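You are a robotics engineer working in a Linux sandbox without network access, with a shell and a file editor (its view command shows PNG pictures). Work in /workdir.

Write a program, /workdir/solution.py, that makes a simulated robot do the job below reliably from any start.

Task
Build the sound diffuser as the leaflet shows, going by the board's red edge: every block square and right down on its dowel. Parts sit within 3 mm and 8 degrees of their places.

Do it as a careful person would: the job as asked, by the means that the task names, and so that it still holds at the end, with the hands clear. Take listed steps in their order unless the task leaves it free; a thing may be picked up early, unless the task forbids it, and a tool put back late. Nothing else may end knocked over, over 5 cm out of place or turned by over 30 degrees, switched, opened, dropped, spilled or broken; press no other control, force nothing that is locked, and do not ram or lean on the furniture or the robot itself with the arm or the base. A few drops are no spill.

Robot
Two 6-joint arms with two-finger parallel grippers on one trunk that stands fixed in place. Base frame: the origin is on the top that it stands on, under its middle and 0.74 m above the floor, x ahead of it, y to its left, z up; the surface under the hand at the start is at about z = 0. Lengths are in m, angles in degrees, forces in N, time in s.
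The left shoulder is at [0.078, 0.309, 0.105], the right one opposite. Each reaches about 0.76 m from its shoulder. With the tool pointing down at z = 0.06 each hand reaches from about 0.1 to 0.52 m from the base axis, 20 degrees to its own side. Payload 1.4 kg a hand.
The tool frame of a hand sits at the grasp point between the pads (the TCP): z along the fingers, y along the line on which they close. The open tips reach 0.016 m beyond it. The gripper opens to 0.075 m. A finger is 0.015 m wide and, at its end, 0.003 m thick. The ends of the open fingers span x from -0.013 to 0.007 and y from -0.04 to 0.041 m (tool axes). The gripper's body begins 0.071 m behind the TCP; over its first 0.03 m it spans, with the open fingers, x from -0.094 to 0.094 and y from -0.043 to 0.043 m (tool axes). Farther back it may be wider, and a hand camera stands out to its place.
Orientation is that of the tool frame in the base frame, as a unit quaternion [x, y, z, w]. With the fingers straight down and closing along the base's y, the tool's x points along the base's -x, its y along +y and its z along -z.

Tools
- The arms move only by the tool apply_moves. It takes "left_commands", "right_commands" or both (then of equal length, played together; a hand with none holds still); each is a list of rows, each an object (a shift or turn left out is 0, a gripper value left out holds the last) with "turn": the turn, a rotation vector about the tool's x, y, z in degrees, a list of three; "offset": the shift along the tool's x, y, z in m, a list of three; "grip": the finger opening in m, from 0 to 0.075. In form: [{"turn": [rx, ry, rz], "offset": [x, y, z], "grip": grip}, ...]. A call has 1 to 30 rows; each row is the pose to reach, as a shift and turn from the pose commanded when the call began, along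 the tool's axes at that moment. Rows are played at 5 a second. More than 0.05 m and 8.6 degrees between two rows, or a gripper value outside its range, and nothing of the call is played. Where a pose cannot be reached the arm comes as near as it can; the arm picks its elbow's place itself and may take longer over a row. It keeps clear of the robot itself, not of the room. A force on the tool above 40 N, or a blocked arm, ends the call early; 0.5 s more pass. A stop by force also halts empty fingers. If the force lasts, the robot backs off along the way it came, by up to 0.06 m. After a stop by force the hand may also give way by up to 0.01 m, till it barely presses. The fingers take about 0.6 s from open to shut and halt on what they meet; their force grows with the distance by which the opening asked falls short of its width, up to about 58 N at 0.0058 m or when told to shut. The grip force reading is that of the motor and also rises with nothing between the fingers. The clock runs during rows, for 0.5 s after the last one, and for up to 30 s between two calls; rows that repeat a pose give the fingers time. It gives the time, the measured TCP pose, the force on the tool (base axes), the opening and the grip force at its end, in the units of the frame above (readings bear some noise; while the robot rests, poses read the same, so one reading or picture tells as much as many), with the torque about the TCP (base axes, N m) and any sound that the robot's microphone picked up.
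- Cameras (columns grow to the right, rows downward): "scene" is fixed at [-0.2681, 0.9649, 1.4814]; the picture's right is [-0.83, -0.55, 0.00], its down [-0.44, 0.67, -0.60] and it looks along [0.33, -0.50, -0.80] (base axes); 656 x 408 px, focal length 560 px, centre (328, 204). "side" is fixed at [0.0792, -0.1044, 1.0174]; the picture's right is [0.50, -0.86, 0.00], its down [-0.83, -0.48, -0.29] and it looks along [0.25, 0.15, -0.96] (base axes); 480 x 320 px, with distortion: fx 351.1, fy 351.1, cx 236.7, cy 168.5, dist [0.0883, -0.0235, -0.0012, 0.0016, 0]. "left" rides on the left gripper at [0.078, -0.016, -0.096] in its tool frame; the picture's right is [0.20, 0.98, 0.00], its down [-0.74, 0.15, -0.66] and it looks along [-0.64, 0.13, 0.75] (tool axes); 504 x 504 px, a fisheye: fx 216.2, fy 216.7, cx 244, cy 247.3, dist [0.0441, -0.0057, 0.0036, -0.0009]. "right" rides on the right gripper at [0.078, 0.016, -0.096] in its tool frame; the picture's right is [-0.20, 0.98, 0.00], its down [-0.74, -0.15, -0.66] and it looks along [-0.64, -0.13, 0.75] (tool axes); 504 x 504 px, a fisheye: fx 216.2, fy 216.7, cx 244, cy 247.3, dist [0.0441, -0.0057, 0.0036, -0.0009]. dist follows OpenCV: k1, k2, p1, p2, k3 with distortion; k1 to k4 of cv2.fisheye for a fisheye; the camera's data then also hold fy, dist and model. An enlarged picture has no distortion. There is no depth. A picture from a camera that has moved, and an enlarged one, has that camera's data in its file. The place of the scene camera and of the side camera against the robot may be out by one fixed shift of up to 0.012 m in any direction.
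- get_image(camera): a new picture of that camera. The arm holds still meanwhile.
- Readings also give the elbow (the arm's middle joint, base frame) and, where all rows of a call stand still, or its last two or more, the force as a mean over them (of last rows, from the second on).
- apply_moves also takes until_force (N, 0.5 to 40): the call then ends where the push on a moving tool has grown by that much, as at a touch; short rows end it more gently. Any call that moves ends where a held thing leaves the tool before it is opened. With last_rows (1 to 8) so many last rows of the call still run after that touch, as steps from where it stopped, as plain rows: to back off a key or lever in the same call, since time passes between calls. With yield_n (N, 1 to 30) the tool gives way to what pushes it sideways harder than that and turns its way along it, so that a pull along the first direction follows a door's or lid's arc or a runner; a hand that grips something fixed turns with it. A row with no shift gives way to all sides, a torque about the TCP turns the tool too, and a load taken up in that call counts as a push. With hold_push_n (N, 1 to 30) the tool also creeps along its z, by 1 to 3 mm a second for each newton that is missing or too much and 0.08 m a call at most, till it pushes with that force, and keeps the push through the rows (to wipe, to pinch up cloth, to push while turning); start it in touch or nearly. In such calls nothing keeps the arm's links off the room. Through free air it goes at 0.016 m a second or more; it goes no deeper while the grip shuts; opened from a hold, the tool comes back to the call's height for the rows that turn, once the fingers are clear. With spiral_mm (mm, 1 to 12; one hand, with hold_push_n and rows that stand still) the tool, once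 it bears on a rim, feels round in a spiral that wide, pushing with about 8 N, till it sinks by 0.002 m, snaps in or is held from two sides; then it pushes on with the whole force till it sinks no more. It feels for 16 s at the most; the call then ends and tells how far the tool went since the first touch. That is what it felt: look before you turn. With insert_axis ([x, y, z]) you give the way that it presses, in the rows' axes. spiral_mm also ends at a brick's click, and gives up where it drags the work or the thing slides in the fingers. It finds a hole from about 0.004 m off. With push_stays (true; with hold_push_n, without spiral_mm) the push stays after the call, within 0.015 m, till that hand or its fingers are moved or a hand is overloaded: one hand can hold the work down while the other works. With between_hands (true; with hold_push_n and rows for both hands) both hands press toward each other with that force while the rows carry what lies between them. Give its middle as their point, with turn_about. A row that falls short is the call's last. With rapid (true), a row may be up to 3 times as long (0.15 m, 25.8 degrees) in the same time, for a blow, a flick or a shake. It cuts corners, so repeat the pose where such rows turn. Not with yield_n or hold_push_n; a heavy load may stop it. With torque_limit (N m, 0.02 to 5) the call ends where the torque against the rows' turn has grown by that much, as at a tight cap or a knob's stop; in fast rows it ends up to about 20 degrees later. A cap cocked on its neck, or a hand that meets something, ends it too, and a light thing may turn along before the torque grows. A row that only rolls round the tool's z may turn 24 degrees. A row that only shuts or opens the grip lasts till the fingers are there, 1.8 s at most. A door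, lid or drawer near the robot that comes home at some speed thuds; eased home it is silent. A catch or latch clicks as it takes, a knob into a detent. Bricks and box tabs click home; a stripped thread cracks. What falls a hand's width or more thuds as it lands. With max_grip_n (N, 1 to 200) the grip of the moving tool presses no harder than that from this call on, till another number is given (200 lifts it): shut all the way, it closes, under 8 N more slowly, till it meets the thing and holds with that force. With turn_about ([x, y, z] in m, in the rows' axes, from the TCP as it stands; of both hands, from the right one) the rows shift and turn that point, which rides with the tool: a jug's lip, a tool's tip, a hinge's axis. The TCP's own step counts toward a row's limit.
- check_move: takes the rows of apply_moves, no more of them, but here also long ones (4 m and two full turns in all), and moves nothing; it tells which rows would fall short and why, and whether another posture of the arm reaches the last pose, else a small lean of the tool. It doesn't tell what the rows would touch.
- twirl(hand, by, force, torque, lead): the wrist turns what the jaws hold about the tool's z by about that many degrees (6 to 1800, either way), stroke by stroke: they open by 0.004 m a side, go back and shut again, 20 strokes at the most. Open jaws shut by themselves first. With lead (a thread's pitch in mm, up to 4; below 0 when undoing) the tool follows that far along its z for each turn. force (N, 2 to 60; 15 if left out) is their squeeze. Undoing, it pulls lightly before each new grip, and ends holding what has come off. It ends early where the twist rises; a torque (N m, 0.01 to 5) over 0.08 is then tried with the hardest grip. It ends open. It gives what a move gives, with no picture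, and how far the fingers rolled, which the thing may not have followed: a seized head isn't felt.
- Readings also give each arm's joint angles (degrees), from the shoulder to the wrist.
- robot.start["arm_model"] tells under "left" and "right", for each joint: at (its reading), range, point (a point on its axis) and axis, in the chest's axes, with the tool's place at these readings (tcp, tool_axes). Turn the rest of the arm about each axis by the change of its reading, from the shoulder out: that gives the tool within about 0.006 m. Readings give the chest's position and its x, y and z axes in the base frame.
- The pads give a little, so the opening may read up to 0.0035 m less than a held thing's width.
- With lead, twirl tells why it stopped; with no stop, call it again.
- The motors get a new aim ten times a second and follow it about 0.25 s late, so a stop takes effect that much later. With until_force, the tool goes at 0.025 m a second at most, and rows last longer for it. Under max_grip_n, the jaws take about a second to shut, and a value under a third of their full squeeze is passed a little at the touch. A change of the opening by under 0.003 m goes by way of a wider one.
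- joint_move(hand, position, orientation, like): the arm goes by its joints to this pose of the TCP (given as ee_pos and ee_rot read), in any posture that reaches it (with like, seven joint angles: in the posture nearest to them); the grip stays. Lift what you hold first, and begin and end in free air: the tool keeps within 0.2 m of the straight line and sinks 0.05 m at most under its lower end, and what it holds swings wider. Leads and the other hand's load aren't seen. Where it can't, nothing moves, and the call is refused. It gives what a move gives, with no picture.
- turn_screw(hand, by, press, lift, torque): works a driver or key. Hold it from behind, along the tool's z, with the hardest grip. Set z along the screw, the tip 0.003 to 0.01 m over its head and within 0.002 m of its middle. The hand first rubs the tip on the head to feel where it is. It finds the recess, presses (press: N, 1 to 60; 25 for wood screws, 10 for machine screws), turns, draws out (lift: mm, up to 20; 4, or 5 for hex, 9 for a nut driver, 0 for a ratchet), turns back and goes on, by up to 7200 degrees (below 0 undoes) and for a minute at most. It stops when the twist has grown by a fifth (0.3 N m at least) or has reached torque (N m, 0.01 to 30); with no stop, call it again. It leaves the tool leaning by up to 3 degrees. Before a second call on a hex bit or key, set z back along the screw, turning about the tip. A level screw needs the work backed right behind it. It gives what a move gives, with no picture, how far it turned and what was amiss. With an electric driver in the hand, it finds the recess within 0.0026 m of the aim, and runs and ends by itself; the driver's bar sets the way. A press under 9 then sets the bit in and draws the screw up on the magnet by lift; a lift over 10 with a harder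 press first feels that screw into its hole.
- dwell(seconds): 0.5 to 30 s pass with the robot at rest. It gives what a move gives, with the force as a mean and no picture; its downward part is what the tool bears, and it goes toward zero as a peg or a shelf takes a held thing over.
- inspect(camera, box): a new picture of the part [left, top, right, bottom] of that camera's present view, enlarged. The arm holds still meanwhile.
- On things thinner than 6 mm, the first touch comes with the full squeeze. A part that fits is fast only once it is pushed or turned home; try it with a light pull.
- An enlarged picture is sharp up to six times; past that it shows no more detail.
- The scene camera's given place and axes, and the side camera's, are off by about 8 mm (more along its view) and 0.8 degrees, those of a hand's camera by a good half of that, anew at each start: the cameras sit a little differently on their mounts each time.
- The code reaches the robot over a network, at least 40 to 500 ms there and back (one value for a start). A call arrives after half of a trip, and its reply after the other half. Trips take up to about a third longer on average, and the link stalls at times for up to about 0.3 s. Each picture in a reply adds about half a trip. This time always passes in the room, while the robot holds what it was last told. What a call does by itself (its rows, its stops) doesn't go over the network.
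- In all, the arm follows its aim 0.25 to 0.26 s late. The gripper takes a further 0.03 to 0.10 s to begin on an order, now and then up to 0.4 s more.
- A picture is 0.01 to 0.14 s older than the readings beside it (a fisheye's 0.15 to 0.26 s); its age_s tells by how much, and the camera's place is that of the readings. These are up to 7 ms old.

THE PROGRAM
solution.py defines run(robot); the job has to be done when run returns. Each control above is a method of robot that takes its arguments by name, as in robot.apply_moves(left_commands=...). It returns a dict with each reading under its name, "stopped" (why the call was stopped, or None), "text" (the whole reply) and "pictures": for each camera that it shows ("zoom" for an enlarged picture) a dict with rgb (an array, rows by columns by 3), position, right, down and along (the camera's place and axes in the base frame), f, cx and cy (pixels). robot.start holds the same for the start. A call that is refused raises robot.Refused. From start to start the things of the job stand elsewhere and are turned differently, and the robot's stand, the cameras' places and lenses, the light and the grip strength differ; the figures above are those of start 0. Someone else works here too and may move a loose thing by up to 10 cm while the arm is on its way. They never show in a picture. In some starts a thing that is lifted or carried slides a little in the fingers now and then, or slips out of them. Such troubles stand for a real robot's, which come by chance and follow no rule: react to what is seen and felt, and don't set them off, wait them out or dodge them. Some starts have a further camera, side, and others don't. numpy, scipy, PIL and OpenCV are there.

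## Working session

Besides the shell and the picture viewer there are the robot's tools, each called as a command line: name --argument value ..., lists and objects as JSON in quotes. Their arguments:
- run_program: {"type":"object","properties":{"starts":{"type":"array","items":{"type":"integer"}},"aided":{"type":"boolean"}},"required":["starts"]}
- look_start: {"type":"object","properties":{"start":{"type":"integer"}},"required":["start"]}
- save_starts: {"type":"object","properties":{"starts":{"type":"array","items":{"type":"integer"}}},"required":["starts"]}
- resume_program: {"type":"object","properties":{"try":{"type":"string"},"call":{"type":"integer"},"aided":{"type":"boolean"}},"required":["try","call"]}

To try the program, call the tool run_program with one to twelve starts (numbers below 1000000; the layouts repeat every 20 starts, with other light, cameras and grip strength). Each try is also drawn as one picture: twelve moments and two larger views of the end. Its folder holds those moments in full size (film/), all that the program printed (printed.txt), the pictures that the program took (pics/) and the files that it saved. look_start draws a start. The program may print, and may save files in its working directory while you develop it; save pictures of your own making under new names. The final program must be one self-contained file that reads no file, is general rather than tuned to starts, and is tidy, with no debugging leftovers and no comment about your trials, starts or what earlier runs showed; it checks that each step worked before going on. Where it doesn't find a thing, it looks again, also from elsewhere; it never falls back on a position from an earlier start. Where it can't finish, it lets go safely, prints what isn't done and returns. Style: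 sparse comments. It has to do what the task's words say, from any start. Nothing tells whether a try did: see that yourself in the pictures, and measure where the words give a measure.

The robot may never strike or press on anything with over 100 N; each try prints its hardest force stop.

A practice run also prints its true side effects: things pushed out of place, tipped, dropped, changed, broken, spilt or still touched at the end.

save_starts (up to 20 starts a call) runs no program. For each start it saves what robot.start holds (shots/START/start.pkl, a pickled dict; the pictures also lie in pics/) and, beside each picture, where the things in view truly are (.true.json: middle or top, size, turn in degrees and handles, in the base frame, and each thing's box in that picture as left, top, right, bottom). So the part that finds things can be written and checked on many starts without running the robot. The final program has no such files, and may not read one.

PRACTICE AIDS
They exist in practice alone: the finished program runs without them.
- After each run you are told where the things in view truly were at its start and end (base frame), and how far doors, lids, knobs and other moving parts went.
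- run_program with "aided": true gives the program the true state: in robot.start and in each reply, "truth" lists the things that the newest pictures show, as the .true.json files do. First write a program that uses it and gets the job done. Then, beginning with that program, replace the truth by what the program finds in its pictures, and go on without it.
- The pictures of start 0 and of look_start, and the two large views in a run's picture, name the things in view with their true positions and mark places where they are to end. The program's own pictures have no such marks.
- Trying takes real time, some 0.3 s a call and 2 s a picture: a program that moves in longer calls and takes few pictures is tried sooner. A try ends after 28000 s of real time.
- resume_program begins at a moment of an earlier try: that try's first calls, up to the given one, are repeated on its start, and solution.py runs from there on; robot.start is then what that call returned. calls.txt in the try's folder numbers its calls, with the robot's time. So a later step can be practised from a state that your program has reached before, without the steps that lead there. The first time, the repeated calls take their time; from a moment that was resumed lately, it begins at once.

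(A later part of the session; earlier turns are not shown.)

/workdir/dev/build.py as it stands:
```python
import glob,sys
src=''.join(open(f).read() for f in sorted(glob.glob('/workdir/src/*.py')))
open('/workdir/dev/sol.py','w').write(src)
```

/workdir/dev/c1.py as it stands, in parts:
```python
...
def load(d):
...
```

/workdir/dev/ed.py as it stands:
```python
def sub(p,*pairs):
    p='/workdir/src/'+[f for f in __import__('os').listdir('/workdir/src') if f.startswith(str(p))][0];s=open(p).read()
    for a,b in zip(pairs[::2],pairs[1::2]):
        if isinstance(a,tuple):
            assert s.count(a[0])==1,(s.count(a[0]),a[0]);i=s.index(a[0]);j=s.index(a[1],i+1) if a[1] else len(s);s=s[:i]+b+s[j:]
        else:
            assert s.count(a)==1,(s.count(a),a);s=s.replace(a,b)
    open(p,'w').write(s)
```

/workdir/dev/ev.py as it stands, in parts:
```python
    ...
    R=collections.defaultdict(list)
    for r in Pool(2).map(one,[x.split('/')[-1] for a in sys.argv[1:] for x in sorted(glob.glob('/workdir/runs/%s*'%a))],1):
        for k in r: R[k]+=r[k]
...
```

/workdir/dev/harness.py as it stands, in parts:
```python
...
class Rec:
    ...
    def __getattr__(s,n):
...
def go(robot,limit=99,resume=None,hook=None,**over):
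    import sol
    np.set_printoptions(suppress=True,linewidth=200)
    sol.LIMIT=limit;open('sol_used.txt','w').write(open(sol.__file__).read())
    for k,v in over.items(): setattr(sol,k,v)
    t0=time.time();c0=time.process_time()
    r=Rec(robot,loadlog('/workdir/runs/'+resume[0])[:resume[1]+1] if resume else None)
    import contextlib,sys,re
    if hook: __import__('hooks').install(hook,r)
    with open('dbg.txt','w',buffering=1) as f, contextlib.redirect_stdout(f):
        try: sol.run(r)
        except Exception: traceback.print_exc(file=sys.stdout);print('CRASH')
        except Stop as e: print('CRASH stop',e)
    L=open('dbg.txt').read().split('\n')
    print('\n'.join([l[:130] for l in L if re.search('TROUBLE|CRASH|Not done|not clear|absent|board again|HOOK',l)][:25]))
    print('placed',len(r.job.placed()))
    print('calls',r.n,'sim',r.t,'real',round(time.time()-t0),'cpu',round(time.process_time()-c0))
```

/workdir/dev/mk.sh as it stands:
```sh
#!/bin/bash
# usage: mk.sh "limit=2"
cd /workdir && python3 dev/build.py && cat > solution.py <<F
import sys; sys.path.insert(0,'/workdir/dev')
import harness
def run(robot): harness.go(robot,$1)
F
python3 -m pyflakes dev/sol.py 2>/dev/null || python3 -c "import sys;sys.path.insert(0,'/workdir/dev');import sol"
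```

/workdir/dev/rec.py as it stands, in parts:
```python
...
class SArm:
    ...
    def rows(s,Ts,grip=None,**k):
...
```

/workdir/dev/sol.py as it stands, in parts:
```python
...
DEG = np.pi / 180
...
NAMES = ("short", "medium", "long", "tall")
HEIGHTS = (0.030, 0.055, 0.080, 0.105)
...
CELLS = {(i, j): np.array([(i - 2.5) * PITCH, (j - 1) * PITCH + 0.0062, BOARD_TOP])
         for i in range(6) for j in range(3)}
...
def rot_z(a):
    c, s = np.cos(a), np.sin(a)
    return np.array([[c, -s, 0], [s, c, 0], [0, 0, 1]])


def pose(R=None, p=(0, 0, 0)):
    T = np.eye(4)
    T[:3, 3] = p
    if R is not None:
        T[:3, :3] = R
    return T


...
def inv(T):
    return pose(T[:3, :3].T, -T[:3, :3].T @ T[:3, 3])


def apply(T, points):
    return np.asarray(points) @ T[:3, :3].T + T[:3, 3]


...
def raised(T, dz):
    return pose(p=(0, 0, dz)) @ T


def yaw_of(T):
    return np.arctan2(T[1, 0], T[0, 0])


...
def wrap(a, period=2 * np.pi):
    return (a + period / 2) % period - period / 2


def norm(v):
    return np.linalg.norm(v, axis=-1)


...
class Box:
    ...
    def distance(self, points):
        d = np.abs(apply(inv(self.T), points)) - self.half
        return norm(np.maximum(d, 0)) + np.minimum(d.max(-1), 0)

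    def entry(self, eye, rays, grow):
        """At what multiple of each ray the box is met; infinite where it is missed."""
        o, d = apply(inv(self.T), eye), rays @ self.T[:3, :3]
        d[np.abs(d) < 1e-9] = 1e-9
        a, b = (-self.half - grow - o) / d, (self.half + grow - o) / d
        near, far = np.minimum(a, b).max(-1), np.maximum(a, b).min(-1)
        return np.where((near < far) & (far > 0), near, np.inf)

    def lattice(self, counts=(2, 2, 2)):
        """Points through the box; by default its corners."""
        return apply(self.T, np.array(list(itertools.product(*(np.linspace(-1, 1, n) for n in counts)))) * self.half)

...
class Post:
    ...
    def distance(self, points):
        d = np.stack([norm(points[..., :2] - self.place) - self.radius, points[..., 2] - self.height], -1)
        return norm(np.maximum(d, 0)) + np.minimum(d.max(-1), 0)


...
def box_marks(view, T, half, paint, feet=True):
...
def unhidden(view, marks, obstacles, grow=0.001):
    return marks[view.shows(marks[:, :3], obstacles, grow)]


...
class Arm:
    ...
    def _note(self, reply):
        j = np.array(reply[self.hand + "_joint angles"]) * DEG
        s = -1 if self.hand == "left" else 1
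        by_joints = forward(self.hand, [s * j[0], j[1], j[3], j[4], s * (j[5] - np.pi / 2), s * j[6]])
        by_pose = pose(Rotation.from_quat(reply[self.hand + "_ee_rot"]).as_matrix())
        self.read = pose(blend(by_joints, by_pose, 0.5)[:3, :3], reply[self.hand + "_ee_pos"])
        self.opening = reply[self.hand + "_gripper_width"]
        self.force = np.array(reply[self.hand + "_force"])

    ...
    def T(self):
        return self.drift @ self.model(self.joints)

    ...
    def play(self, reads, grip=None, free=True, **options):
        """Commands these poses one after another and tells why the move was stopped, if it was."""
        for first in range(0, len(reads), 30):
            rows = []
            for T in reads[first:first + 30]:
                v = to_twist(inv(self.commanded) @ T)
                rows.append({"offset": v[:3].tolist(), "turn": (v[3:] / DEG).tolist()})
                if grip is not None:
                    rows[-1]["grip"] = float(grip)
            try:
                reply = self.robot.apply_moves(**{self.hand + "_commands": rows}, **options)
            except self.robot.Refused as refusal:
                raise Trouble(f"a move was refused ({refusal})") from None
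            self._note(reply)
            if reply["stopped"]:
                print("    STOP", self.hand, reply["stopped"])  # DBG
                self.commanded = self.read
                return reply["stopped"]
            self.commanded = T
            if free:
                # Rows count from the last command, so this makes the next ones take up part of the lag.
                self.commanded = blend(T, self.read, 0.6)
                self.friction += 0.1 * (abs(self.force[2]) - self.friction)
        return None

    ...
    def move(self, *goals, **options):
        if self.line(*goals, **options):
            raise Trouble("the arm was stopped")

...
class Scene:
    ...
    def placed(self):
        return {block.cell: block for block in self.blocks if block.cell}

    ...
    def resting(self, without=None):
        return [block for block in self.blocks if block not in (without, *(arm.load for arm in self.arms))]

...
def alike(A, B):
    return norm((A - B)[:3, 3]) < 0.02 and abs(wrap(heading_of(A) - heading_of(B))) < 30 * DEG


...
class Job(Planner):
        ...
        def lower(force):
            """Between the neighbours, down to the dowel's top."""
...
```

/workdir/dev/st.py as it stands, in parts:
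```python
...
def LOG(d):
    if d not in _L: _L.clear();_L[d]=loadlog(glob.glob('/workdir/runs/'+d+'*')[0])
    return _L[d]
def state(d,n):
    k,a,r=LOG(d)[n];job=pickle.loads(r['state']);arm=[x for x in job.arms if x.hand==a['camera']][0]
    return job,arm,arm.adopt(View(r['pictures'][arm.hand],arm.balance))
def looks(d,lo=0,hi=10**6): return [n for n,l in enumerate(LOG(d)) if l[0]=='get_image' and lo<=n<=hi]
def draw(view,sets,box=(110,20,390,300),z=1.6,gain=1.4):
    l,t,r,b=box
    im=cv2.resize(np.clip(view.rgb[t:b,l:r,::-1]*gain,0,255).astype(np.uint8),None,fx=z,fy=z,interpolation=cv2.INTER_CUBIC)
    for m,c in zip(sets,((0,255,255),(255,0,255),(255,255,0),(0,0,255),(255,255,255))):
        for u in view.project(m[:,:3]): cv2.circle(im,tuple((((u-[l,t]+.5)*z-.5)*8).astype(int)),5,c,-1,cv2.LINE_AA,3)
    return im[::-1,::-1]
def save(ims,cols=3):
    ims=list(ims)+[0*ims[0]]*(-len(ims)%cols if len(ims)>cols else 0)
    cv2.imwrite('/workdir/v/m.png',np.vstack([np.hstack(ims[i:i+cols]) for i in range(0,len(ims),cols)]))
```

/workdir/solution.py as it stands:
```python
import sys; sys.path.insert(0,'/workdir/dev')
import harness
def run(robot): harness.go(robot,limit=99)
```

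```bash
cd /workdir/dev && cat > chk.py <<'E'
from st import *
PLAN={(c,r):'KOGW'.index(['KGOWKG','WKGKWO','OWKGOW'][r][c]) for c,r in CELLS}
for d in [x.split('/')[-1] for a in sys.argv[1:] for x in sorted(glob.glob('/workdir/runs/%s*'%a))]:
    L=LOG(d);res={};B=None;snd=[];fm=0
    for n,(k,a,r) in enumerate(L):
        t=r.get('text','')
        if 'sound' in t.lower() or 'thud' in t: snd.append((n,[l for l in t.split('\n') if 'sound' in l.lower() or 'thud' in l][0][:60]))
        for h in('left','right'):
            if h+'_force' in r: fm=max(fm,norm(np.array(r[h+'_force'])))
        tr=r.get('truth') or []
        for t in tr:
            if 'board' in t['name']: B=pose(rot_z(t['yaw']*DEG),np.array(t['centre'])*[1,1,0])
        for t in tr:
            if 'block' in t['name']:
                kind=NAMES.index(t['name'].split()[0]);p=apply(inv(B),t['centre'])-[0,0,HEIGHTS[kind]/2]
                c=min(CELLS,key=lambda c:norm(CELLS[c]-p))
                if norm(CELLS[c]-p)<.018: res[c]=(kind==PLAN[c],norm(CELLS[c]-p)*1e3,abs(wrap(t['yaw']*DEG-yaw_of(B),np.pi/2))/DEG)
    v=np.array(list(res.values()));print(d,len(v),'kinds ok',v[:,0].all(),'max mm/deg',v[:,1:].max(0),'force',round(fm),snd[:5])
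E
python3 chk.py 013 015; cd ../runs; grep -c "load again" 015*/dbg.txt; grep -h -B1 "load again" 015*/dbg.txt | head -20; grep -A8 -B3 TROUBLE 015_start26/dbg.txt | cut -c1-100; grep -h "  load " 015*/dbg.txt | tr -d '[]' | awk '{d=sqrt($3*$3+$4*$4+$5*$5); if(d>2.5)print}'; grep -h "placed" 015_start26/dbg.txt | head -3
```

```text
013_start2 15 kinds ok True max mm/deg [1.7 0. ] force 16 []
015_start26 15 kinds ok True max mm/deg [1.1 4. ] force 18 []
015_start27 15 kinds ok True max mm/deg [1.7 1. ] force 17 []
015_start28 15 kinds ok True max mm/deg [1.2 3. ] force 20 []
015_start29 15 kinds ok True max mm/deg [1.1 1. ] force 17 []
015_start26/dbg.txt:3
015_start27/dbg.txt:6
015_start28/dbg.txt:1
015_start29/dbg.txt:2
    load 0.83/53 [-0.1  0.9  3.   0.1  0.1 -0. ]
    load again 0.96/51 [ 0.   0.   4.1  1.1 -0.1  0. ]
--
    load 0.58/90 [-1.9 -0.  -1.1  0.1  0.1 -0. ]
    load again 1.00/70 [-4.8 -0.1  1.1 -0.   7.2 -0. ]
--
    load 0.69/98 [-3.6 -0.1 -1.  -0.3  0.5  0. ]
    load again 0.98/88 [-3.6 -0.2  1.5 -0.2  4.5 -0. ]
--
    load 0.81/66 [-0.6 -0.1  0.5  0.1 -0.   0. ]
    load again 0.79/68 [-1.1 -0.2  1.2  0.1 -0.5  0. ]
--
    load 0.84/76 [ 0.3 -0.3 -0.3  0.  -0.2 -0.2]
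    load again 0.84/76 [ 0.1 -0.4 -0.5  0.  -0.5 -0.2]
--
    load 0.81/43 [-0.2 -0.1  0.1 -0.   0.  -0. ]
    load again 0.83/18 [  0.8  -0.1   3.6   0.1 -13.6   0. ]
--
    load 0.83/70 [1.6 0.5 0.8 0.2 0.3 0. ]
    load again 0.82/69 [2.1 0.5 0.2 0.2 0.8 0. ]
    placed 0.95/75 [0.1 0.3 0.2 0.  0.  0. ]
right medium [ 0.288 -0.225  0.032] 58 20 (5, 1) 82 20 merit 0.93 friction 1.5 call 126
    block 0.16 0.19/80 [-7.   3.9  2.2]
  TROUBLE a block is not where it was call 129
  stock 18 [] 0
    hole 1 -0.0 0.87 0.2
    hole 1 -0.02 0.72 0.25
    hole 1 -0.02 0.78 0.23
    doubt -1.88
right medium [ 0.279 -0.196  0.031] 60 20 (5, 1) 82 20 merit 0.94 friction 1.4 call 136
    block 0.62 1.00/78 [-0.9  0.4  0.8]
    hole 1 0.01 0.69 0.14
    load 0.83/53 -0.1  0.9  3.   0.1  0.1 -0. 
    load again 1.00/70 -4.8 -0.1  1.1 -0.   7.2 -0. 
    load 0.69/98 -3.6 -0.1 -1.  -0.3  0.5  0. 
    load again 0.98/88 -3.6 -0.2  1.5 -0.2  4.5 -0. 
    load 0.95/57 -0.4 -0.1 -3.1 -0.1 -0.5  0.1
    load 0.98/78  1.8 -0.2 -3.7  0.1 -0.6  0. 
    placed 1.00/77 [ 0.1  0.1 -0.5  0.  -0.2  0.1]
    placed 0.99/70 [ 0.  -0.4 -0.1  0.2  0.   0.2]
    placed 0.98/74 [ 0.1 -0.1 -0.1  0.   0.2  0.3]
```

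run_program --starts '[30,31,32,33,34,35,36,37,39,40,43,58]' --aided true

```text
start 30: the simulator could not run this start; take another

start 31: the program did not end by itself; ended at 94 s after 47 calls; force stops 0; side effects: none; picture: runs/016_start31/film.png
truly, at the start (base frame, m): diffuser board middle [0.27, 0.199, 0.018], turned -102.0 degrees; short diffuser block middle [0.269, 0.639, 0.015], turned -19.0 degrees; short diffuser block middle [0.238, -0.004, 0.019], turned -94.0 degrees; short diffuser block middle [0.234, 0.495, 0.019], turned -94.0 degrees; short diffuser block middle [0.237, -0.097, 0.019], turned -92.0 degrees; short diffuser block middle [0.238, 0.422, 0.019], turned -87.0 degrees; medium diffuser block middle [0.236, -0.169, 0.032], turned -90.0 degrees; medium diffuser block middle [0.307, 0.567, 0.032], turned -90.0 degrees; medium diffuser block middle [0.311, -0.021, 0.032], turned -93.0 degrees; medium diffuser block middle [0.31, 0.494, 0.032], turned -92.0 degrees; long diffuser block middle [0.31, -0.097, 0.044], turned -94.0 degrees; long diffuser block middle [0.307, 0.421, 0.044], turned -90.0 degrees; long diffuser block middle [0.308, -0.168, 0.044], turned -91.0 degrees; long diffuser block middle [0.381, 0.567, 0.044], turned -93.0 degrees; tall diffuser block middle [0.382, -0.023, 0.057], turned -88.0 degrees; tall diffuser block middle [0.381, 0.496, 0.057], turned -88.0 degrees
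truly, at the end (base frame, m): diffuser board middle [0.27, 0.199, 0.018], turned -102.0 degrees; short diffuser block middle [0.269, 0.639, 0.015], turned -19.0 degrees; short diffuser block middle [0.238, -0.004, 0.019], turned -94.0 degrees; short diffuser block middle [0.234, 0.495, 0.019], turned -94.0 degrees; short diffuser block middle [0.237, -0.097, 0.019], turned -92.0 degrees; short diffuser block middle [0.238, 0.422, 0.019], turned -87.0 degrees; medium diffuser block middle [0.236, -0.169, 0.032], turned -90.0 degrees; medium diffuser block middle [0.307, 0.567, 0.032], turned -90.0 degrees; medium diffuser block middle [0.311, -0.021, 0.032], turned -93.0 degrees; medium diffuser block middle [0.31, 0.494, 0.032], turned -92.0 degrees; long diffuser block middle [0.31, -0.097, 0.044], turned -94.0 degrees; long diffuser block middle [0.307, 0.421, 0.044], turned -90.0 degrees; long diffuser block middle [0.308, -0.168, 0.044], turned -91.0 degrees; long diffuser block middle [0.381, 0.567, 0.044], turned -93.0 degrees; tall diffuser block middle [0.382, -0.023, 0.057], turned -88.0 degrees; tall diffuser block middle [0.381, 0.496, 0.057], turned -88.0 degrees

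start 32: the simulator could not run this start; take another

start 33: the program ran to its end; ended at 660 s after 365 calls; force stops 0; side effects: none; picture: runs/016_start33/film.png
truly, at the start (base frame, m): diffuser board middle [0.243, 0.178, 0.018], turned -98.0 degrees; short diffuser block middle [0.237, 0.567, 0.019], turned -90.0 degrees; short diffuser block middle [0.242, -0.05, 0.019], turned -93.0 degrees; short diffuser block middle [0.234, 0.495, 0.019], turned -94.0 degrees; short diffuser block middle [0.242, -0.125, 0.019], turned -94.0 degrees; short diffuser block middle [0.238, 0.422, 0.019], turned -87.0 degrees; medium diffuser block middle [0.239, -0.198, 0.032], turned -92.0 degrees; medium diffuser block middle [0.307, 0.567, 0.032], turned -90.0 degrees; medium diffuser block middle [0.318, -0.052, 0.032], turned -95.0 degrees; medium diffuser block middle [0.31, 0.494, 0.032], turned -92.0 degrees; long diffuser block middle [0.316, -0.127, 0.044], turned -96.0 degrees; long diffuser block middle [0.323, 0.425, 0.044], turned -86.0 degrees; long diffuser block middle [0.32, -0.189, 0.044], turned 120.0 degrees; long diffuser block middle [0.381, 0.567, 0.044], turned -93.0 degrees; tall diffuser block middle [0.389, -0.056, 0.057], turned -89.0 degrees; tall diffuser block middle [0.381, 0.496, 0.057], turned -88.0 degrees
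truly, at the end (base frame, m): diffuser board middle [0.243, 0.178, 0.018], turned -98.0 degrees; short diffuser block middle [0.223, 0.284, 0.036], turned -98.0 degrees; short diffuser block middle [0.257, 0.237, 0.036], turned -8.0 degrees; short diffuser block middle [0.246, 0.157, 0.036], turned 172.0 degrees; short diffuser block middle [0.2, 0.121, 0.036], turned -8.0 degrees; short diffuser block middle [0.292, 0.192, 0.036], turned -98.0 degrees; medium diffuser block middle [0.235, 0.076, 0.049], turned -8.0 degrees; medium diffuser block middle [0.281, 0.11, 0.049], turned 171.0 degrees; medium diffuser block middle [0.304, 0.273, 0.049], turned -99.0 degrees; medium diffuser block middle [0.211, 0.203, 0.049], turned -98.0 degrees; long diffuser block middle [0.287, 0.15, 0.061], turned -8.0 degrees; long diffuser block middle [0.217, 0.243, 0.061], turned -98.0 degrees; long diffuser block middle [0.194, 0.081, 0.061], turned 171.0 degrees; long diffuser block middle [0.252, 0.197, 0.061], turned -98.0 degrees; tall diffuser block middle [0.298, 0.232, 0.074], turned -8.0 degrees; tall diffuser block middle [0.263, 0.278, 0.074], turned -98.0 degrees

placed 18
calls 365 sim 660.1 real 1667 cpu 86

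start 34: the program ran to its end; ended at 808 s after 381 calls; force stops 0; side effects: none; picture: runs/016_start34/film.png
truly, at the start (base frame, m): diffuser board middle [0.305, 0.19, 0.018], turned 180.0 degrees; short diffuser block middle [0.287, 0.517, 0.019], turned -90.0 degrees; short diffuser block middle [0.285, -0.067, 0.019], turned -93.0 degrees; short diffuser block middle [0.284, 0.445, 0.019], turned -94.0 degrees; short diffuser block middle [0.284, -0.143, 0.019], turned -95.0 degrees; short diffuser block middle [0.288, 0.372, 0.019], turned -87.0 degrees; medium diffuser block middle [0.28, -0.215, 0.032], turned -93.0 degrees; medium diffuser block middle [0.357, 0.517, 0.032], turned -90.0 degrees; medium diffuser block middle [0.361, -0.07, 0.032], turned -96.0 degrees; medium diffuser block middle [0.36, 0.444, 0.032], turned -92.0 degrees; long diffuser block middle [0.358, -0.145, 0.044], turned -96.0 degrees; long diffuser block middle [0.357, 0.371, 0.044], turned -90.0 degrees; long diffuser block middle [0.352, -0.216, 0.044], turned -94.0 degrees; long diffuser block middle [0.431, 0.517, 0.044], turned -93.0 degrees; tall diffuser block middle [0.432, -0.075, 0.057], turned -90.0 degrees; tall diffuser block middle [0.431, 0.446, 0.057], turned -88.0 degrees
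truly, at the end (base frame, m): diffuser board middle [0.305, 0.189, 0.018], turned 180.0 degrees; short diffuser block middle [0.285, 0.184, 0.036], turned -91.0 degrees; short diffuser block middle [0.408, 0.223, 0.036], turned 0.0 degrees; short diffuser block middle [0.244, 0.225, 0.036], turned -90.0 degrees; short diffuser block middle [0.325, 0.142, 0.036], turned -1.0 degrees; short diffuser block middle [0.367, 0.183, 0.036], turned -91.0 degrees; medium diffuser block middle [0.243, 0.143, 0.049], turned -1.0 degrees; medium diffuser block middle [0.408, 0.142, 0.049], turned -90.0 degrees; medium diffuser block middle [0.203, 0.184, 0.049], turned -1.0 degrees; medium diffuser block middle [0.326, 0.225, 0.049], turned -90.0 degrees; long diffuser block middle [0.203, 0.226, 0.061], turned 0.0 degrees; long diffuser block middle [0.367, 0.224, 0.061], turned -90.0 degrees; long diffuser block middle [0.285, 0.143, 0.061], turned -1.0 degrees; long diffuser block middle [0.326, 0.183, 0.061], turned -90.0 degrees; tall diffuser block middle [0.244, 0.184, 0.074], turned -1.0 degrees; tall diffuser block middle [0.285, 0.225, 0.074], turned -91.0 degrees

placed 18
calls 381 sim 807.7 real 1921 cpu 93

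start 35: the program ran to its end; ended at 861 s after 380 calls; force stops 0; side effects: none; picture: runs/016_start35/film.png
truly, at the start (base frame, m): diffuser board middle [0.274, 0.094, 0.018], turned 96.0 degrees; short diffuser block middle [0.193, 0.48, 0.019], turned 36.0 degrees; short diffuser block middle [0.185, -0.127, 0.019], turned -92.0 degrees; short diffuser block middle [0.184, 0.395, 0.019], turned -94.0 degrees; short diffuser block middle [0.186, -0.203, 0.019], turned -93.0 degrees; short diffuser block middle [0.188, 0.322, 0.019], turned -87.0 degrees; medium diffuser block middle [0.184, -0.275, 0.032], turned -91.0 degrees; medium diffuser block middle [0.262, 0.478, 0.032], turned 76.0 degrees; medium diffuser block middle [0.262, -0.128, 0.032], turned -94.0 degrees; medium diffuser block middle [0.26, 0.394, 0.032], turned -92.0 degrees; long diffuser block middle [0.26, -0.204, 0.044], turned -95.0 degrees; long diffuser block middle [0.257, 0.321, 0.044], turned -90.0 degrees; long diffuser block middle [0.257, -0.275, 0.044], turned -92.0 degrees; long diffuser block middle [0.331, 0.467, 0.044], turned -93.0 degrees; tall diffuser block middle [0.333, -0.131, 0.057], turned -88.0 degrees; tall diffuser block middle [0.331, 0.396, 0.057], turned -88.0 degrees
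truly, at the end (base frame, m): diffuser board middle [0.274, 0.094, 0.018], turned 96.0 degrees; short diffuser block middle [0.32, -0.004, 0.036], turned -84.0 degrees; short diffuser block middle [0.267, 0.114, 0.036], turned 6.0 degrees; short diffuser block middle [0.275, 0.033, 0.036], turned 96.0 degrees; short diffuser block middle [0.23, 0.069, 0.036], turned 6.0 degrees; short diffuser block middle [0.302, 0.159, 0.036], turned -174.0 degrees; medium diffuser block middle [0.239, -0.013, 0.049], turned -84.0 degrees; medium diffuser block middle [0.311, 0.078, 0.049], turned -84.0 degrees; medium diffuser block middle [0.257, 0.196, 0.049], turned 6.0 degrees; medium diffuser block middle [0.221, 0.151, 0.049], turned -173.0 degrees; long diffuser block middle [0.225, 0.11, 0.061], turned 6.0 degrees; long diffuser block middle [0.298, 0.2, 0.061], turned -83.0 degrees; long diffuser block middle [0.27, 0.073, 0.061], turned -84.0 degrees; long diffuser block middle [0.316, 0.037, 0.061], turned -173.0 degrees; tall diffuser block middle [0.28, -0.008, 0.074], turned -84.0 degrees; tall diffuser block middle [0.262, 0.155, 0.074], turned -84.0 degrees
  absent medium [ 0.263 -0.125  0.032]
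  TROUBLE a block beside it has been moved call 62
placed 18
calls 380 sim 861.2 real 1910 cpu 91

start 36: the program ran to its end; ended at 757 s after 379 calls; force stops 0; side effects: none; picture: runs/016_start36/film.png
truly, at the start (base frame, m): diffuser board middle [0.285, 0.146, 0.018], turned 163.0 degrees; short diffuser block middle [0.287, 0.517, 0.019], turned -90.0 degrees; short diffuser block middle [0.29, -0.079, 0.019], turned -93.0 degrees; short diffuser block middle [0.284, 0.445, 0.019], turned -94.0 degrees; short diffuser block middle [0.29, -0.155, 0.019], turned -94.0 degrees; short diffuser block middle [0.288, 0.372, 0.019], turned -87.0 degrees; medium diffuser block middle [0.286, -0.227, 0.032], turned -92.0 degrees; medium diffuser block middle [0.357, 0.517, 0.032], turned -90.0 degrees; medium diffuser block middle [0.367, -0.082, 0.032], turned -96.0 degrees; medium diffuser block middle [0.351, 0.451, 0.032], turned -25.0 degrees; long diffuser block middle [0.364, -0.157, 0.044], turned -96.0 degrees; long diffuser block middle [0.357, 0.371, 0.044], turned -90.0 degrees; long diffuser block middle [0.359, -0.228, 0.044], turned -93.0 degrees; long diffuser block middle [0.431, 0.517, 0.044], turned -93.0 degrees; tall diffuser block middle [0.438, -0.086, 0.057], turned -90.0 degrees; tall diffuser block middle [0.431, 0.446, 0.057], turned -88.0 degrees
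truly, at the end (base frame, m): diffuser board middle [0.285, 0.146, 0.018], turned 163.0 degrees; short diffuser block middle [0.29, 0.095, 0.036], turned -107.0 degrees; short diffuser block middle [0.393, 0.149, 0.036], turned -17.0 degrees; short diffuser block middle [0.342, 0.122, 0.036], turned -108.0 degrees; short diffuser block middle [0.263, 0.146, 0.036], turned -17.0 degrees; short diffuser block middle [0.236, 0.197, 0.036], turned -107.0 degrees; medium diffuser block middle [0.185, 0.17, 0.049], turned -17.0 degrees; medium diffuser block middle [0.369, 0.07, 0.049], turned -107.0 degrees; medium diffuser block middle [0.212, 0.119, 0.049], turned -17.0 degrees; medium diffuser block middle [0.315, 0.173, 0.049], turned -107.0 degrees; long diffuser block middle [0.197, 0.21, 0.061], turned -17.0 degrees; long diffuser block middle [0.354, 0.161, 0.061], turned -108.0 degrees; long diffuser block middle [0.251, 0.107, 0.061], turned -17.0 degrees; long diffuser block middle [0.302, 0.134, 0.061], turned -107.0 degrees; tall diffuser block middle [0.329, 0.083, 0.074], turned -17.0 degrees; tall diffuser block middle [0.381, 0.11, 0.074], turned -107.0 degrees

placed 18
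calls 379 sim 756.7 real 1841 cpu 84

start 37: the program ran to its end; ended at 731 s after 370 calls; force stops 0; side effects: none; picture: runs/016_start37/film.png
truly, at the start (base frame, m): diffuser board middle [0.32, 0.15, 0.018], turned -98.0 degrees; short diffuser block middle [0.287, 0.517, 0.019], turned -90.0 degrees; short diffuser block middle [0.294, -0.064, 0.019], turned -93.0 degrees; short diffuser block middle [0.284, 0.445, 0.019], turned -94.0 degrees; short diffuser block middle [0.294, -0.14, 0.019], turned -94.0 degrees; short diffuser block middle [0.288, 0.372, 0.019], turned -87.0 degrees; medium diffuser block middle [0.29, -0.212, 0.032], turned -92.0 degrees; medium diffuser block middle [0.357, 0.517, 0.032], turned -90.0 degrees; medium diffuser block middle [0.375, -0.052, 0.032], turned 112.0 degrees; medium diffuser block middle [0.36, 0.444, 0.032], turned -92.0 degrees; long diffuser block middle [0.378, -0.14, 0.044], turned 60.0 degrees; long diffuser block middle [0.354, 0.356, 0.044], turned 129.0 degrees; long diffuser block middle [0.363, -0.213, 0.044], turned -93.0 degrees; long diffuser block middle [0.425, 0.529, 0.044], turned 147.0 degrees; tall diffuser block middle [0.441, -0.071, 0.057], turned -89.0 degrees; tall diffuser block middle [0.431, 0.446, 0.057], turned -88.0 degrees
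truly, at the end (base frame, m): diffuser board middle [0.32, 0.15, 0.018], turned -98.0 degrees; short diffuser block middle [0.277, 0.094, 0.036], turned -98.0 degrees; short diffuser block middle [0.335, 0.21, 0.036], turned -8.0 degrees; short diffuser block middle [0.323, 0.129, 0.036], turned -98.0 degrees; short diffuser block middle [0.301, 0.257, 0.036], turned -8.0 degrees; short diffuser block middle [0.37, 0.164, 0.036], turned -98.0 degrees; medium diffuser block middle [0.312, 0.048, 0.049], turned -8.0 degrees; medium diffuser block middle [0.289, 0.176, 0.049], turned -98.0 degrees; medium diffuser block middle [0.358, 0.082, 0.049], turned 172.0 degrees; medium diffuser block middle [0.382, 0.244, 0.049], turned -98.0 degrees; long diffuser block middle [0.295, 0.216, 0.061], turned 82.0 degrees; long diffuser block middle [0.329, 0.169, 0.061], turned 82.0 degrees; long diffuser block middle [0.271, 0.054, 0.061], turned -8.0 degrees; long diffuser block middle [0.364, 0.123, 0.061], turned 82.0 degrees; tall diffuser block middle [0.317, 0.089, 0.074], turned -8.0 degrees; tall diffuser block middle [0.376, 0.204, 0.074], turned -98.0 degrees

placed 18
calls 370 sim 731.2 real 1729 cpu 83

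start 39: the program ran to its end; ended at 754 s after 374 calls; force stops 0; side effects: none; picture: runs/016_start39/film.png
truly, at the start (base frame, m): diffuser board middle [0.324, 0.147, 0.018], turned -94.0 degrees; short diffuser block middle [0.287, 0.517, 0.019], turned -90.0 degrees; short diffuser block middle [0.295, -0.086, 0.019], turned -90.0 degrees; short diffuser block middle [0.284, 0.445, 0.019], turned -94.0 degrees; short diffuser block middle [0.298, -0.161, 0.019], turned -92.0 degrees; short diffuser block middle [0.288, 0.372, 0.019], turned -87.0 degrees; medium diffuser block middle [0.298, -0.234, 0.032], turned -89.0 degrees; medium diffuser block middle [0.357, 0.517, 0.032], turned -90.0 degrees; medium diffuser block middle [0.372, -0.085, 0.032], turned -93.0 degrees; medium diffuser block middle [0.36, 0.444, 0.032], turned -92.0 degrees; long diffuser block middle [0.366, -0.153, 0.044], turned 11.0 degrees; long diffuser block middle [0.357, 0.371, 0.044], turned -90.0 degrees; long diffuser block middle [0.37, -0.231, 0.044], turned -91.0 degrees; long diffuser block middle [0.431, 0.517, 0.044], turned -93.0 degrees; tall diffuser block middle [0.443, -0.086, 0.057], turned -87.0 degrees; tall diffuser block middle [0.431, 0.446, 0.057], turned -88.0 degrees
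truly, at the end (base frame, m): diffuser board middle [0.324, 0.147, 0.018], turned -94.0 degrees; short diffuser block middle [0.329, 0.127, 0.036], turned -94.0 degrees; short diffuser block middle [0.296, 0.252, 0.036], turned -4.0 degrees; short diffuser block middle [0.372, 0.165, 0.036], turned -94.0 degrees; short diffuser block middle [0.285, 0.088, 0.036], turned -4.0 degrees; short diffuser block middle [0.334, 0.208, 0.036], turned -94.0 degrees; medium diffuser block middle [0.323, 0.045, 0.049], turned -4.0 degrees; medium diffuser block middle [0.367, 0.082, 0.049], turned -94.0 degrees; medium diffuser block middle [0.291, 0.17, 0.049], turned -3.0 degrees; medium diffuser block middle [0.378, 0.247, 0.049], turned -94.0 degrees; long diffuser block middle [0.294, 0.211, 0.061], turned 86.0 degrees; long diffuser block middle [0.332, 0.167, 0.061], turned -94.0 degrees; long diffuser block middle [0.282, 0.048, 0.061], turned -4.0 degrees; long diffuser block middle [0.37, 0.124, 0.061], turned -93.0 degrees; tall diffuser block middle [0.326, 0.086, 0.074], turned -4.0 degrees; tall diffuser block middle [0.376, 0.205, 0.074], turned -94.0 degrees

placed 18
calls 374 sim 753.6 real 1749 cpu 82

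start 40: the program ran to its end; ended at 753 s after 358 calls; force stops 0; side effects: none; picture: runs/016_start40/film.png
truly, at the start (base frame, m): diffuser board middle [0.317, 0.164, 0.018], turned -93.0 degrees; short diffuser block middle [0.299, 0.539, 0.019], turned 174.0 degrees; short diffuser block middle [0.292, -0.077, 0.019], turned -92.0 degrees; short diffuser block middle [0.284, 0.445, 0.019], turned -94.0 degrees; short diffuser block middle [0.294, -0.153, 0.019], turned -93.0 degrees; short diffuser block middle [0.288, 0.372, 0.019], turned -87.0 degrees; medium diffuser block middle [0.292, -0.226, 0.032], turned -91.0 degrees; medium diffuser block middle [0.357, 0.517, 0.032], turned -90.0 degrees; medium diffuser block middle [0.358, -0.084, 0.032], turned -166.0 degrees; medium diffuser block middle [0.36, 0.444, 0.032], turned -92.0 degrees; long diffuser block middle [0.368, -0.154, 0.044], turned -95.0 degrees; long diffuser block middle [0.357, 0.371, 0.044], turned -90.0 degrees; long diffuser block middle [0.378, -0.248, 0.044], turned 80.0 degrees; long diffuser block middle [0.431, 0.517, 0.044], turned -93.0 degrees; tall diffuser block middle [0.44, -0.081, 0.057], turned -88.0 degrees; tall diffuser block middle [0.431, 0.446, 0.057], turned -88.0 degrees
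truly, at the end (base frame, m): diffuser board middle [0.317, 0.164, 0.018], turned -93.0 degrees; short diffuser block middle [0.287, 0.269, 0.036], turned -92.0 degrees; short diffuser block middle [0.365, 0.182, 0.036], turned -93.0 degrees; short diffuser block middle [0.279, 0.105, 0.036], turned -2.0 degrees; short diffuser block middle [0.326, 0.226, 0.036], turned -93.0 degrees; medium diffuser block middle [0.318, 0.062, 0.049], turned -3.0 degrees; medium diffuser block middle [0.369, 0.264, 0.049], turned -92.0 degrees; medium diffuser block middle [0.283, 0.186, 0.049], turned -93.0 degrees; long diffuser block middle [0.363, 0.142, 0.061], turned -3.0 degrees; long diffuser block middle [0.285, 0.227, 0.061], turned -93.0 degrees; long diffuser block middle [0.277, 0.064, 0.061], turned 177.0 degrees; long diffuser block middle [0.324, 0.185, 0.061], turned -92.0 degrees; tall diffuser block middle [0.32, 0.103, 0.074], turned -3.0 degrees; tall diffuser block middle [0.367, 0.224, 0.074], turned -93.0 degrees; tall diffuser block middle [0.281, 0.146, 0.074], turned -2.0 degrees; tall diffuser block middle [0.328, 0.266, 0.074], turned -92.0 degrees
  TROUBLE a block is not where it was call 79
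placed 18
calls 358 sim 752.7 real 1756 cpu 87

start 43: the program ran to its end; ended at 668 s after 352 calls; force stops 0; side effects: none; picture: runs/016_start43/film.png
truly, at the start (base frame, m): diffuser board middle [0.359, 0.133, 0.018], turned 82.0 degrees; short diffuser block middle [0.287, 0.517, 0.019], turned -90.0 degrees; short diffuser block middle [0.283, -0.119, 0.019], turned -88.0 degrees; short diffuser block middle [0.284, 0.445, 0.019], turned -94.0 degrees; short diffuser block middle [0.289, -0.194, 0.019], turned -89.0 degrees; short diffuser block middle [0.288, 0.372, 0.019], turned -87.0 degrees; medium diffuser block middle [0.291, -0.267, 0.032], turned -87.0 degrees; medium diffuser block middle [0.357, 0.517, 0.032], turned -90.0 degrees; medium diffuser block middle [0.36, -0.115, 0.032], turned -91.0 degrees; medium diffuser block middle [0.36, 0.444, 0.032], turned -92.0 degrees; long diffuser block middle [0.354, -0.181, 0.044], turned 148.0 degrees; long diffuser block middle [0.357, 0.371, 0.044], turned -90.0 degrees; long diffuser block middle [0.364, -0.262, 0.044], turned -89.0 degrees; long diffuser block middle [0.431, 0.517, 0.044], turned -93.0 degrees; tall diffuser block middle [0.431, -0.114, 0.057], turned -85.0 degrees; tall diffuser block middle [0.431, 0.446, 0.057], turned -88.0 degrees
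truly, at the end (base frame, m): diffuser board middle [0.359, 0.133, 0.018], turned 82.0 degrees; short diffuser block middle [0.38, 0.027, 0.036], turned 172.0 degrees; short diffuser block middle [0.402, 0.189, 0.036], turned -8.0 degrees; short diffuser block middle [0.345, 0.073, 0.036], turned -98.0 degrees; short diffuser block middle [0.31, 0.119, 0.036], turned -7.0 degrees; short diffuser block middle [0.356, 0.154, 0.036], turned -97.0 degrees; medium diffuser block middle [0.299, 0.038, 0.049], turned -7.0 degrees; medium diffuser block middle [0.321, 0.2, 0.049], turned -97.0 degrees; medium diffuser block middle [0.391, 0.108, 0.049], turned -8.0 degrees; medium diffuser block middle [0.367, 0.236, 0.049], turned -97.0 degrees; long diffuser block middle [0.386, 0.067, 0.061], turned 172.0 degrees; long diffuser block middle [0.408, 0.23, 0.061], turned -98.0 degrees; long diffuser block middle [0.316, 0.16, 0.061], turned -8.0 degrees; long diffuser block middle [0.35, 0.114, 0.061], turned -97.0 degrees; tall diffuser block middle [0.362, 0.195, 0.074], turned 83.0 degrees; tall diffuser block middle [0.397, 0.149, 0.074], turned -97.0 degrees

placed 18
calls 352 sim 668.4 real 1672 cpu 86

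start 58: the program ran to its end; ended at 681 s after 402 calls; force stops 0; side effects: none; picture: runs/016_start58/film.png
truly, at the start (base frame, m): diffuser board middle [0.21, 0.196, 0.018], turned -90.0 degrees; short diffuser block middle [0.187, 0.567, 0.019], turned -90.0 degrees; short diffuser block middle [0.181, -0.046, 0.019], turned -89.0 degrees; short diffuser block middle [0.184, 0.495, 0.019], turned -94.0 degrees; short diffuser block middle [0.186, -0.122, 0.019], turned -90.0 degrees; short diffuser block middle [0.188, 0.422, 0.019], turned -87.0 degrees; medium diffuser block middle [0.188, -0.194, 0.032], turned -88.0 degrees; medium diffuser block middle [0.257, 0.567, 0.032], turned -90.0 degrees; medium diffuser block middle [0.257, -0.043, 0.032], turned -91.0 degrees; medium diffuser block middle [0.26, 0.494, 0.032], turned -92.0 degrees; long diffuser block middle [0.243, -0.112, 0.044], turned -101.0 degrees; long diffuser block middle [0.257, 0.421, 0.044], turned -90.0 degrees; long diffuser block middle [0.26, -0.19, 0.044], turned -89.0 degrees; long diffuser block middle [0.331, 0.567, 0.044], turned -93.0 degrees; tall diffuser block middle [0.328, -0.042, 0.057], turned -85.0 degrees; tall diffuser block middle [0.331, 0.496, 0.057], turned -88.0 degrees
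truly, at the end (base frame, m): diffuser board middle [0.21, 0.196, 0.018], turned -90.0 degrees; short diffuser block middle [0.215, 0.258, 0.036], turned 90.0 degrees; short diffuser block middle [0.257, 0.217, 0.036], turned 1.0 degrees; short diffuser block middle [0.174, 0.298, 0.036], turned 90.0 degrees; short diffuser block middle [0.176, 0.134, 0.036], turned 1.0 degrees; short diffuser block middle [0.216, 0.176, 0.036], turned -89.0 degrees; medium diffuser block middle [0.217, 0.094, 0.049], turned 0.0 degrees; medium diffuser block middle [0.258, 0.135, 0.049], turned -179.0 degrees; medium diffuser block middle [0.256, 0.299, 0.049], turned -90.0 degrees; medium diffuser block middle [0.175, 0.217, 0.049], turned -89.0 degrees; long diffuser block middle [0.257, 0.176, 0.061], turned 1.0 degrees; long diffuser block middle [0.174, 0.257, 0.061], turned -90.0 degrees; long diffuser block middle [0.176, 0.093, 0.061], turned 1.0 degrees; long diffuser block middle [0.216, 0.217, 0.061], turned -179.0 degrees; tall diffuser block middle [0.216, 0.135, 0.074], turned 1.0 degrees; tall diffuser block middle [0.257, 0.258, 0.074], turned -90.0 degrees
  TROUBLE a block is not where it was call 87
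  TROUBLE the arm was stopped on its way call 284
placed 18
calls 402 sim 680.5 real 1830 cpu 99
```

```bash
cd /workdir/runs; free -m; cat /sys/fs/cgroup/memory.max /sys/fs/cgroup/memory.events 2>/dev/null; dmesg 2>/dev/null | tail -3; cat 016_start31/printed.txt | tail -5; tail -3 016_start31/dbg.txt; ls 016_start30 016_start32; grep -B8 -A12 "on its way" 016_start58/dbg.txt | cut -c1-200; cd ../dev; python3 chk.py 016_start3[3-9] 016_start[45]
```

```text
               total        used        free      shared  buff/cache   available
Mem:            3984         368        3463          13         379        3616
Swap:              0           0           0
  calibration rrllllllllrrrrrr 1.9
  calibration rrllllllllrrrrrr 1.9
  stock 17 [3] 3
016_start30:
dbg.txt
log.pkl
pics
printed.txt
sol_used.txt
solution.py

016_start32:
dbg.txt
log.pkl
pics
printed.txt
sol_used.txt
solution.py
    touch    [1.2 0.9 0.5] [ 0.1 -0.3 -0.1] [0.1 1.8 0.8]
    home     [ 1.8  1.2 -1.3] [-0.1 -0.4  0. ] [-3.3 -0.9 18.4]
    board 0.96/464 [-0.3  0.2  0.1 -0.  -0.1  0.2]
    placed 0.99/81 [-0.2  0.3  0.  -0.1 -0.2  0.1]
left long [0.335 0.576 0.042] 86 30 (2, 1) 1 30 merit 0.82 friction 1.6 call 277
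    block 0.51 0.72/37 [-3.6 -8.2  4.7]
    gripped 0.0372 [-0.3  0.1  0.1  0.1  0.  -0.1]
    STOP left stopped in row 7 (left hand): the held thing left the tool; the commanded pose is now the measured one
  TROUBLE the arm was stopped on its way call 284
  stock 18 [] 0
    hole 1 -0.02 0.68 0.23
    hole 1 -0.03 0.65 0.24
    hole 1 -0.03 0.63 0.25
    doubt -1.52
left long [0.333 0.562 0.047] 95 30 (2, 1) 1 30 merit 0.82 friction 1.6 call 292
    block 0.52 0.83/44 [-1.8  5.9  0.4]
    hole 1 -0.06 0.58 0.15
    doubt -1.5
    gripped 0.0372 [-0.2  0.8 -0.3 -0.2  0.   0.3]
    board 0.95/456 [ 0.1  0.1  0.6  0.3 -0.1 -0.1]
    load 1.00/76 [ 0.  -1.7 -1.3  0.7 -0.3 -0. ]
016_start33 15 kinds ok True max mm/deg [1.3 1. ] force 18 []
016_start34 15 kinds ok True max mm/deg [2.3 1. ] force 16 []
016_start35 15 kinds ok True max mm/deg [1.6 1. ] force 17 []
016_start36 15 kinds ok True max mm/deg [1.1 1. ] force 18 []
016_start37 15 kinds ok True max mm/deg [1.5 0. ] force 16 []
016_start39 15 kinds ok True max mm/deg [1.2 1. ] force 17 []
016_start40 15 kinds ok True max mm/deg [1.2 1. ] force 13 []
016_start43 15 kinds ok True max mm/deg [1.1 1. ] force 14 []
016_start58 15 kinds ok True max mm/deg [1.4 1. ] force 19 []
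```

```bash
cd /workdir/dev; cat > tr.py <<'E'
from st import *
d=sys.argv[1];lo,hi=map(int,sys.argv[2:4]);prev=None
for n,(k,a,r) in enumerate(LOG(d)):
    tr=r.get('truth')
    if lo<=n<=hi:
        h='right' if 'right_commands' in a or a.get('camera')=='right' else 'left'
        if h+'_ee_pos' in r: print(n,h[0],len(a.get(h+'_commands',[])),r['t'],(np.array(r[h+'_ee_pos'])*1e3).round(),r[h+'_gripper_width'],r[h+'_finger_force'],r[h+'_force'],(r['stopped'] or '')[:70],[l for l in r['text'].split('\n') if 'thud' in l or 'heard' in l] or '')
        else: print(n,k,[(t['name'][:5],t['centre'],t['yaw']) for t in tr or [] if prev is not None and not any(norm(np.subtract(t['centre'],p))<.0015 for p in prev)])
    if tr: prev=(prev or [])+[t['centre'] for t in tr]
E
python3 tr.py 016_start58 279 300; cat > f2.py <<'E'
from st import *
ims=[]
d=sys.argv[1]
for n in looks(d,int(sys.argv[2]),int(sys.argv[3]))[:9]:
    job,arm,view=state(d,n);print(n,end=' ')
    S=[np.vstack([unhidden(view,box_marks(view,b.T,b.half,b.kind),job.resting(b)) for b in job.resting()]+[np.zeros((0,10))])]
    if arm.load: S.append(box_marks(view,arm.T@arm.hold,arm.load.half,0))
    ims+=[draw(view,S,(100,20,400,300),1.3,1.3)]
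save(ims,3)
E
python3 f2.py 016_start58 279 297
```

```text
279 get_image []
280 l 1 470.9 [334. 559. 103.] 0.0563 0.1 [2.9, 2.8, 1.4]  
281 l 4 472.4 [333. 559.  79.] 0.0563 0.0 [-0.4, 0.2, 1.4]  
282 l 1 474.1 [333. 559.  78.] 0.0372 51.0 [-0.1, -1.4, 0.7]  
283 l 2 475.3 [334. 559.  95.] 0.0372 51.1 [-0.8, 0.0, -3.3]  
284 l 20 477.5 [343. 540. 200.] 0.0 36.8 [4.8, 2.0, 2.8] stopped in row 7 (left hand): the held thing left the tool; the comman 
285 l 1 478.9 [344. 540. 200.] 0.0496 0.1 [-0.1, 1.7, 0.2]  
286 l 3 480.3 [346. 539. 229.] 0.0496 0.0 [-2.8, -1.5, -3.0]  
287 l 16 484.3 [276. 548. 188.] 0.0496 0.0 [0.4, 1.1, 0.3]  
288 get_image []
289 l 10 487.8 [291. 493. 187.] 0.0496 0.1 [-0.9, 0.4, -0.5]  
290 get_image []
291 l 10 491.0 [344. 470. 186.] 0.0496 0.0 [-2.6, -0.7, -2.2]  
292 get_image []
293 l 7 494.0 [335. 554. 120.] 0.0556 0.0 [-0.1, -0.1, 1.3]  
294 get_image []
295 l 1 495.5 [333. 560. 103.] 0.0556 0.1 [-4.3, -3.3, -2.0]  
296 l 4 497.2 [332. 560.  79.] 0.0556 0.0 [0.8, -0.1, 1.4]  
297 l 1 498.9 [332. 560.  78.] 0.0372 51.0 [-2.4, -1.7, -0.5]  
298 l 2 500.1 [332. 559.  96.] 0.0372 50.8 [-0.9, -0.5, -2.0]  
299 l 21 505.1 [213. 219. 185.] 0.0372 50.3 [-0.5, 0.5, -1.3]  
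300 get_image []
279 288 290 292 294 
```

View /workdir/v/m.png

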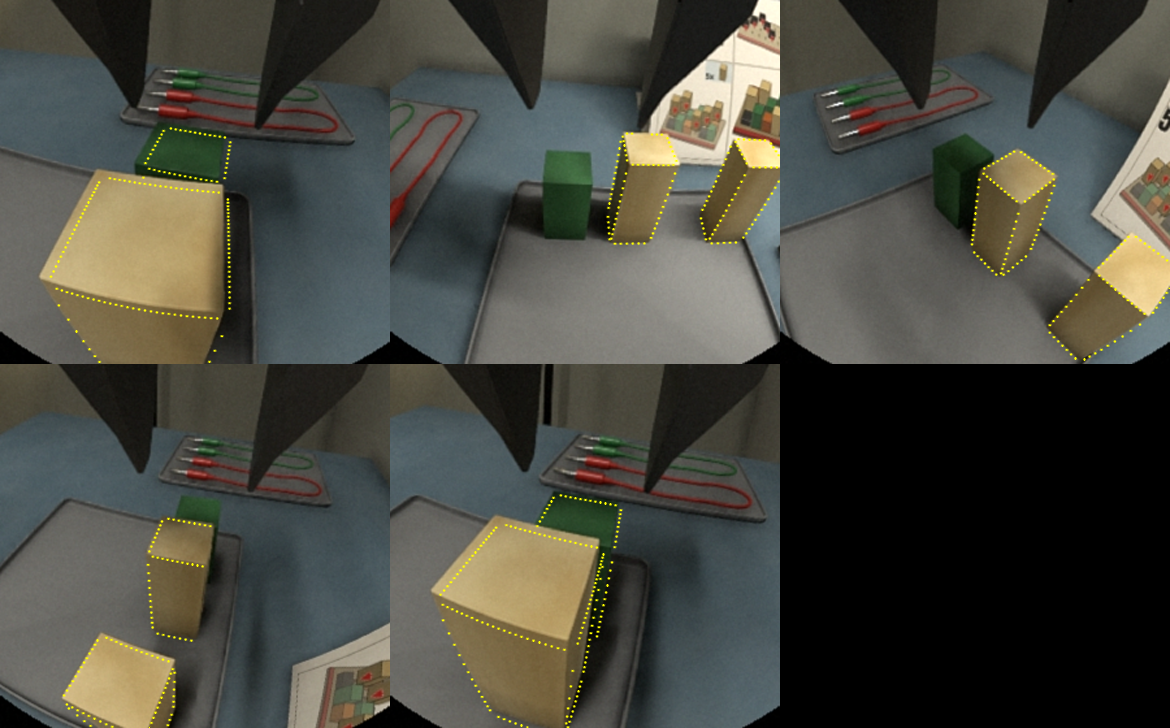

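```bash
cd /workdir/dev; python3 - <<'E'
from ed import sub
sub(2,'''self._ridges = np.array(maps)''','''self._ridges = np.array(maps, np.float16)''')
sub(5,'''                    merit *= 0.6 ** sum(other is arm and alike(T, missed) for other, missed in self.missed_grasps)
''','''                    eye = (raised(T, APPROACH) @ arm.mount)[:3, 3]
                    hidden = np.any([box.entry(eye, block.lattice() - eye, 0) < 1 for box in neighbours], 0).mean()
                    misses = sum(other is arm and alike(T, missed) for other, missed in self.missed_grasps)
                    merit *= (1 - 0.5 * hidden) * 0.6 ** misses
''','''        found = []
        for tilt, side''','''        neighbours = [thing for thing in things if isinstance(thing, Block) and thing.distance(block.middle) < 0.15]
        found = []
        for tilt, side''','inv(move.hold), 0.042)','inv(move.hold), APPROACH)','HOVER = 0.011\n','APPROACH = 0.042\nHOVER = 0.011\n')
E
cat > hooks.py <<'E'
import numpy as np,sol,copy
def install(spec,r):
    seed=int(np.asarray(r.start['pictures']['left']['rgb'],np.int64).sum());rng=np.random.default_rng(seed)
    base=type(r).__getattr__(r,'apply_moves');S={'armed':False,'n':0,'k':0}
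    pick=sol.Job.pick
    def pick2(s,m):
        pick(s,m);S['k']+=1
        S['armed']=bool(m.cell) and rng.random()<spec.get('p',(0,)*4)[m.block.kind] and S['n']<spec.get('max',5)
        if m.cell and rng.random()<spec.get('board',0):
            d=sol.rot_z(rng.uniform(0,7))[:,0]*rng.uniform(.005,.05);a=rng.uniform(-.1,.1);print('HOOK board',d.round(3),round(a/sol.DEG),r.n)
            s.board=sol.pose(p=d)@s.board@sol.pose(sol.rot_z(a))
            for b in s.placed().values(): b.T=s.board@b.on_board
    sol.Job.pick=pick2
    def moves(**k):
        key=[x for x in k if 'commands' in x][0];rows=copy.deepcopy(k[key])
        if not S['armed']: return base(**k)
        S['armed']=False;S['n']+=1;at=min(int(rng.integers(*spec.get('rows',(1,5)))),len(rows)-2);rows=rows[:at+4]
        for x in rows[at:]: x['grip']=.046
        print('HOOK drop',sol.NAMES[r.job.active.load.kind],'row',at,'call',r.n)
        base(**{key:rows});o=dict(base(**{key:[{'grip':0.}]}));o['stopped']='hook: left the tool';return o
    r.apply_moves=moves
E
sed -i "s/'cpu',round(time.process_time()-c0))/'cpu',round(time.process_time()-c0),'MB',__import__('resource').getrusage(0).ru_maxrss\/\/1024)/; s/|absent|board again|HOOK/|HOOK/; s/l) *\]\[:25\]/l) and 'on its way' not in l][:16]/" harness.py; ./mk.sh "hook={'p':(.15,.3,.5,.5),'rows':(1,5),'max':6}"; rm -rf ../runs/00[2-6]* ../runs/016_start3[012] ../runs/011* ../runs/012*
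```

```text
(no output)
```

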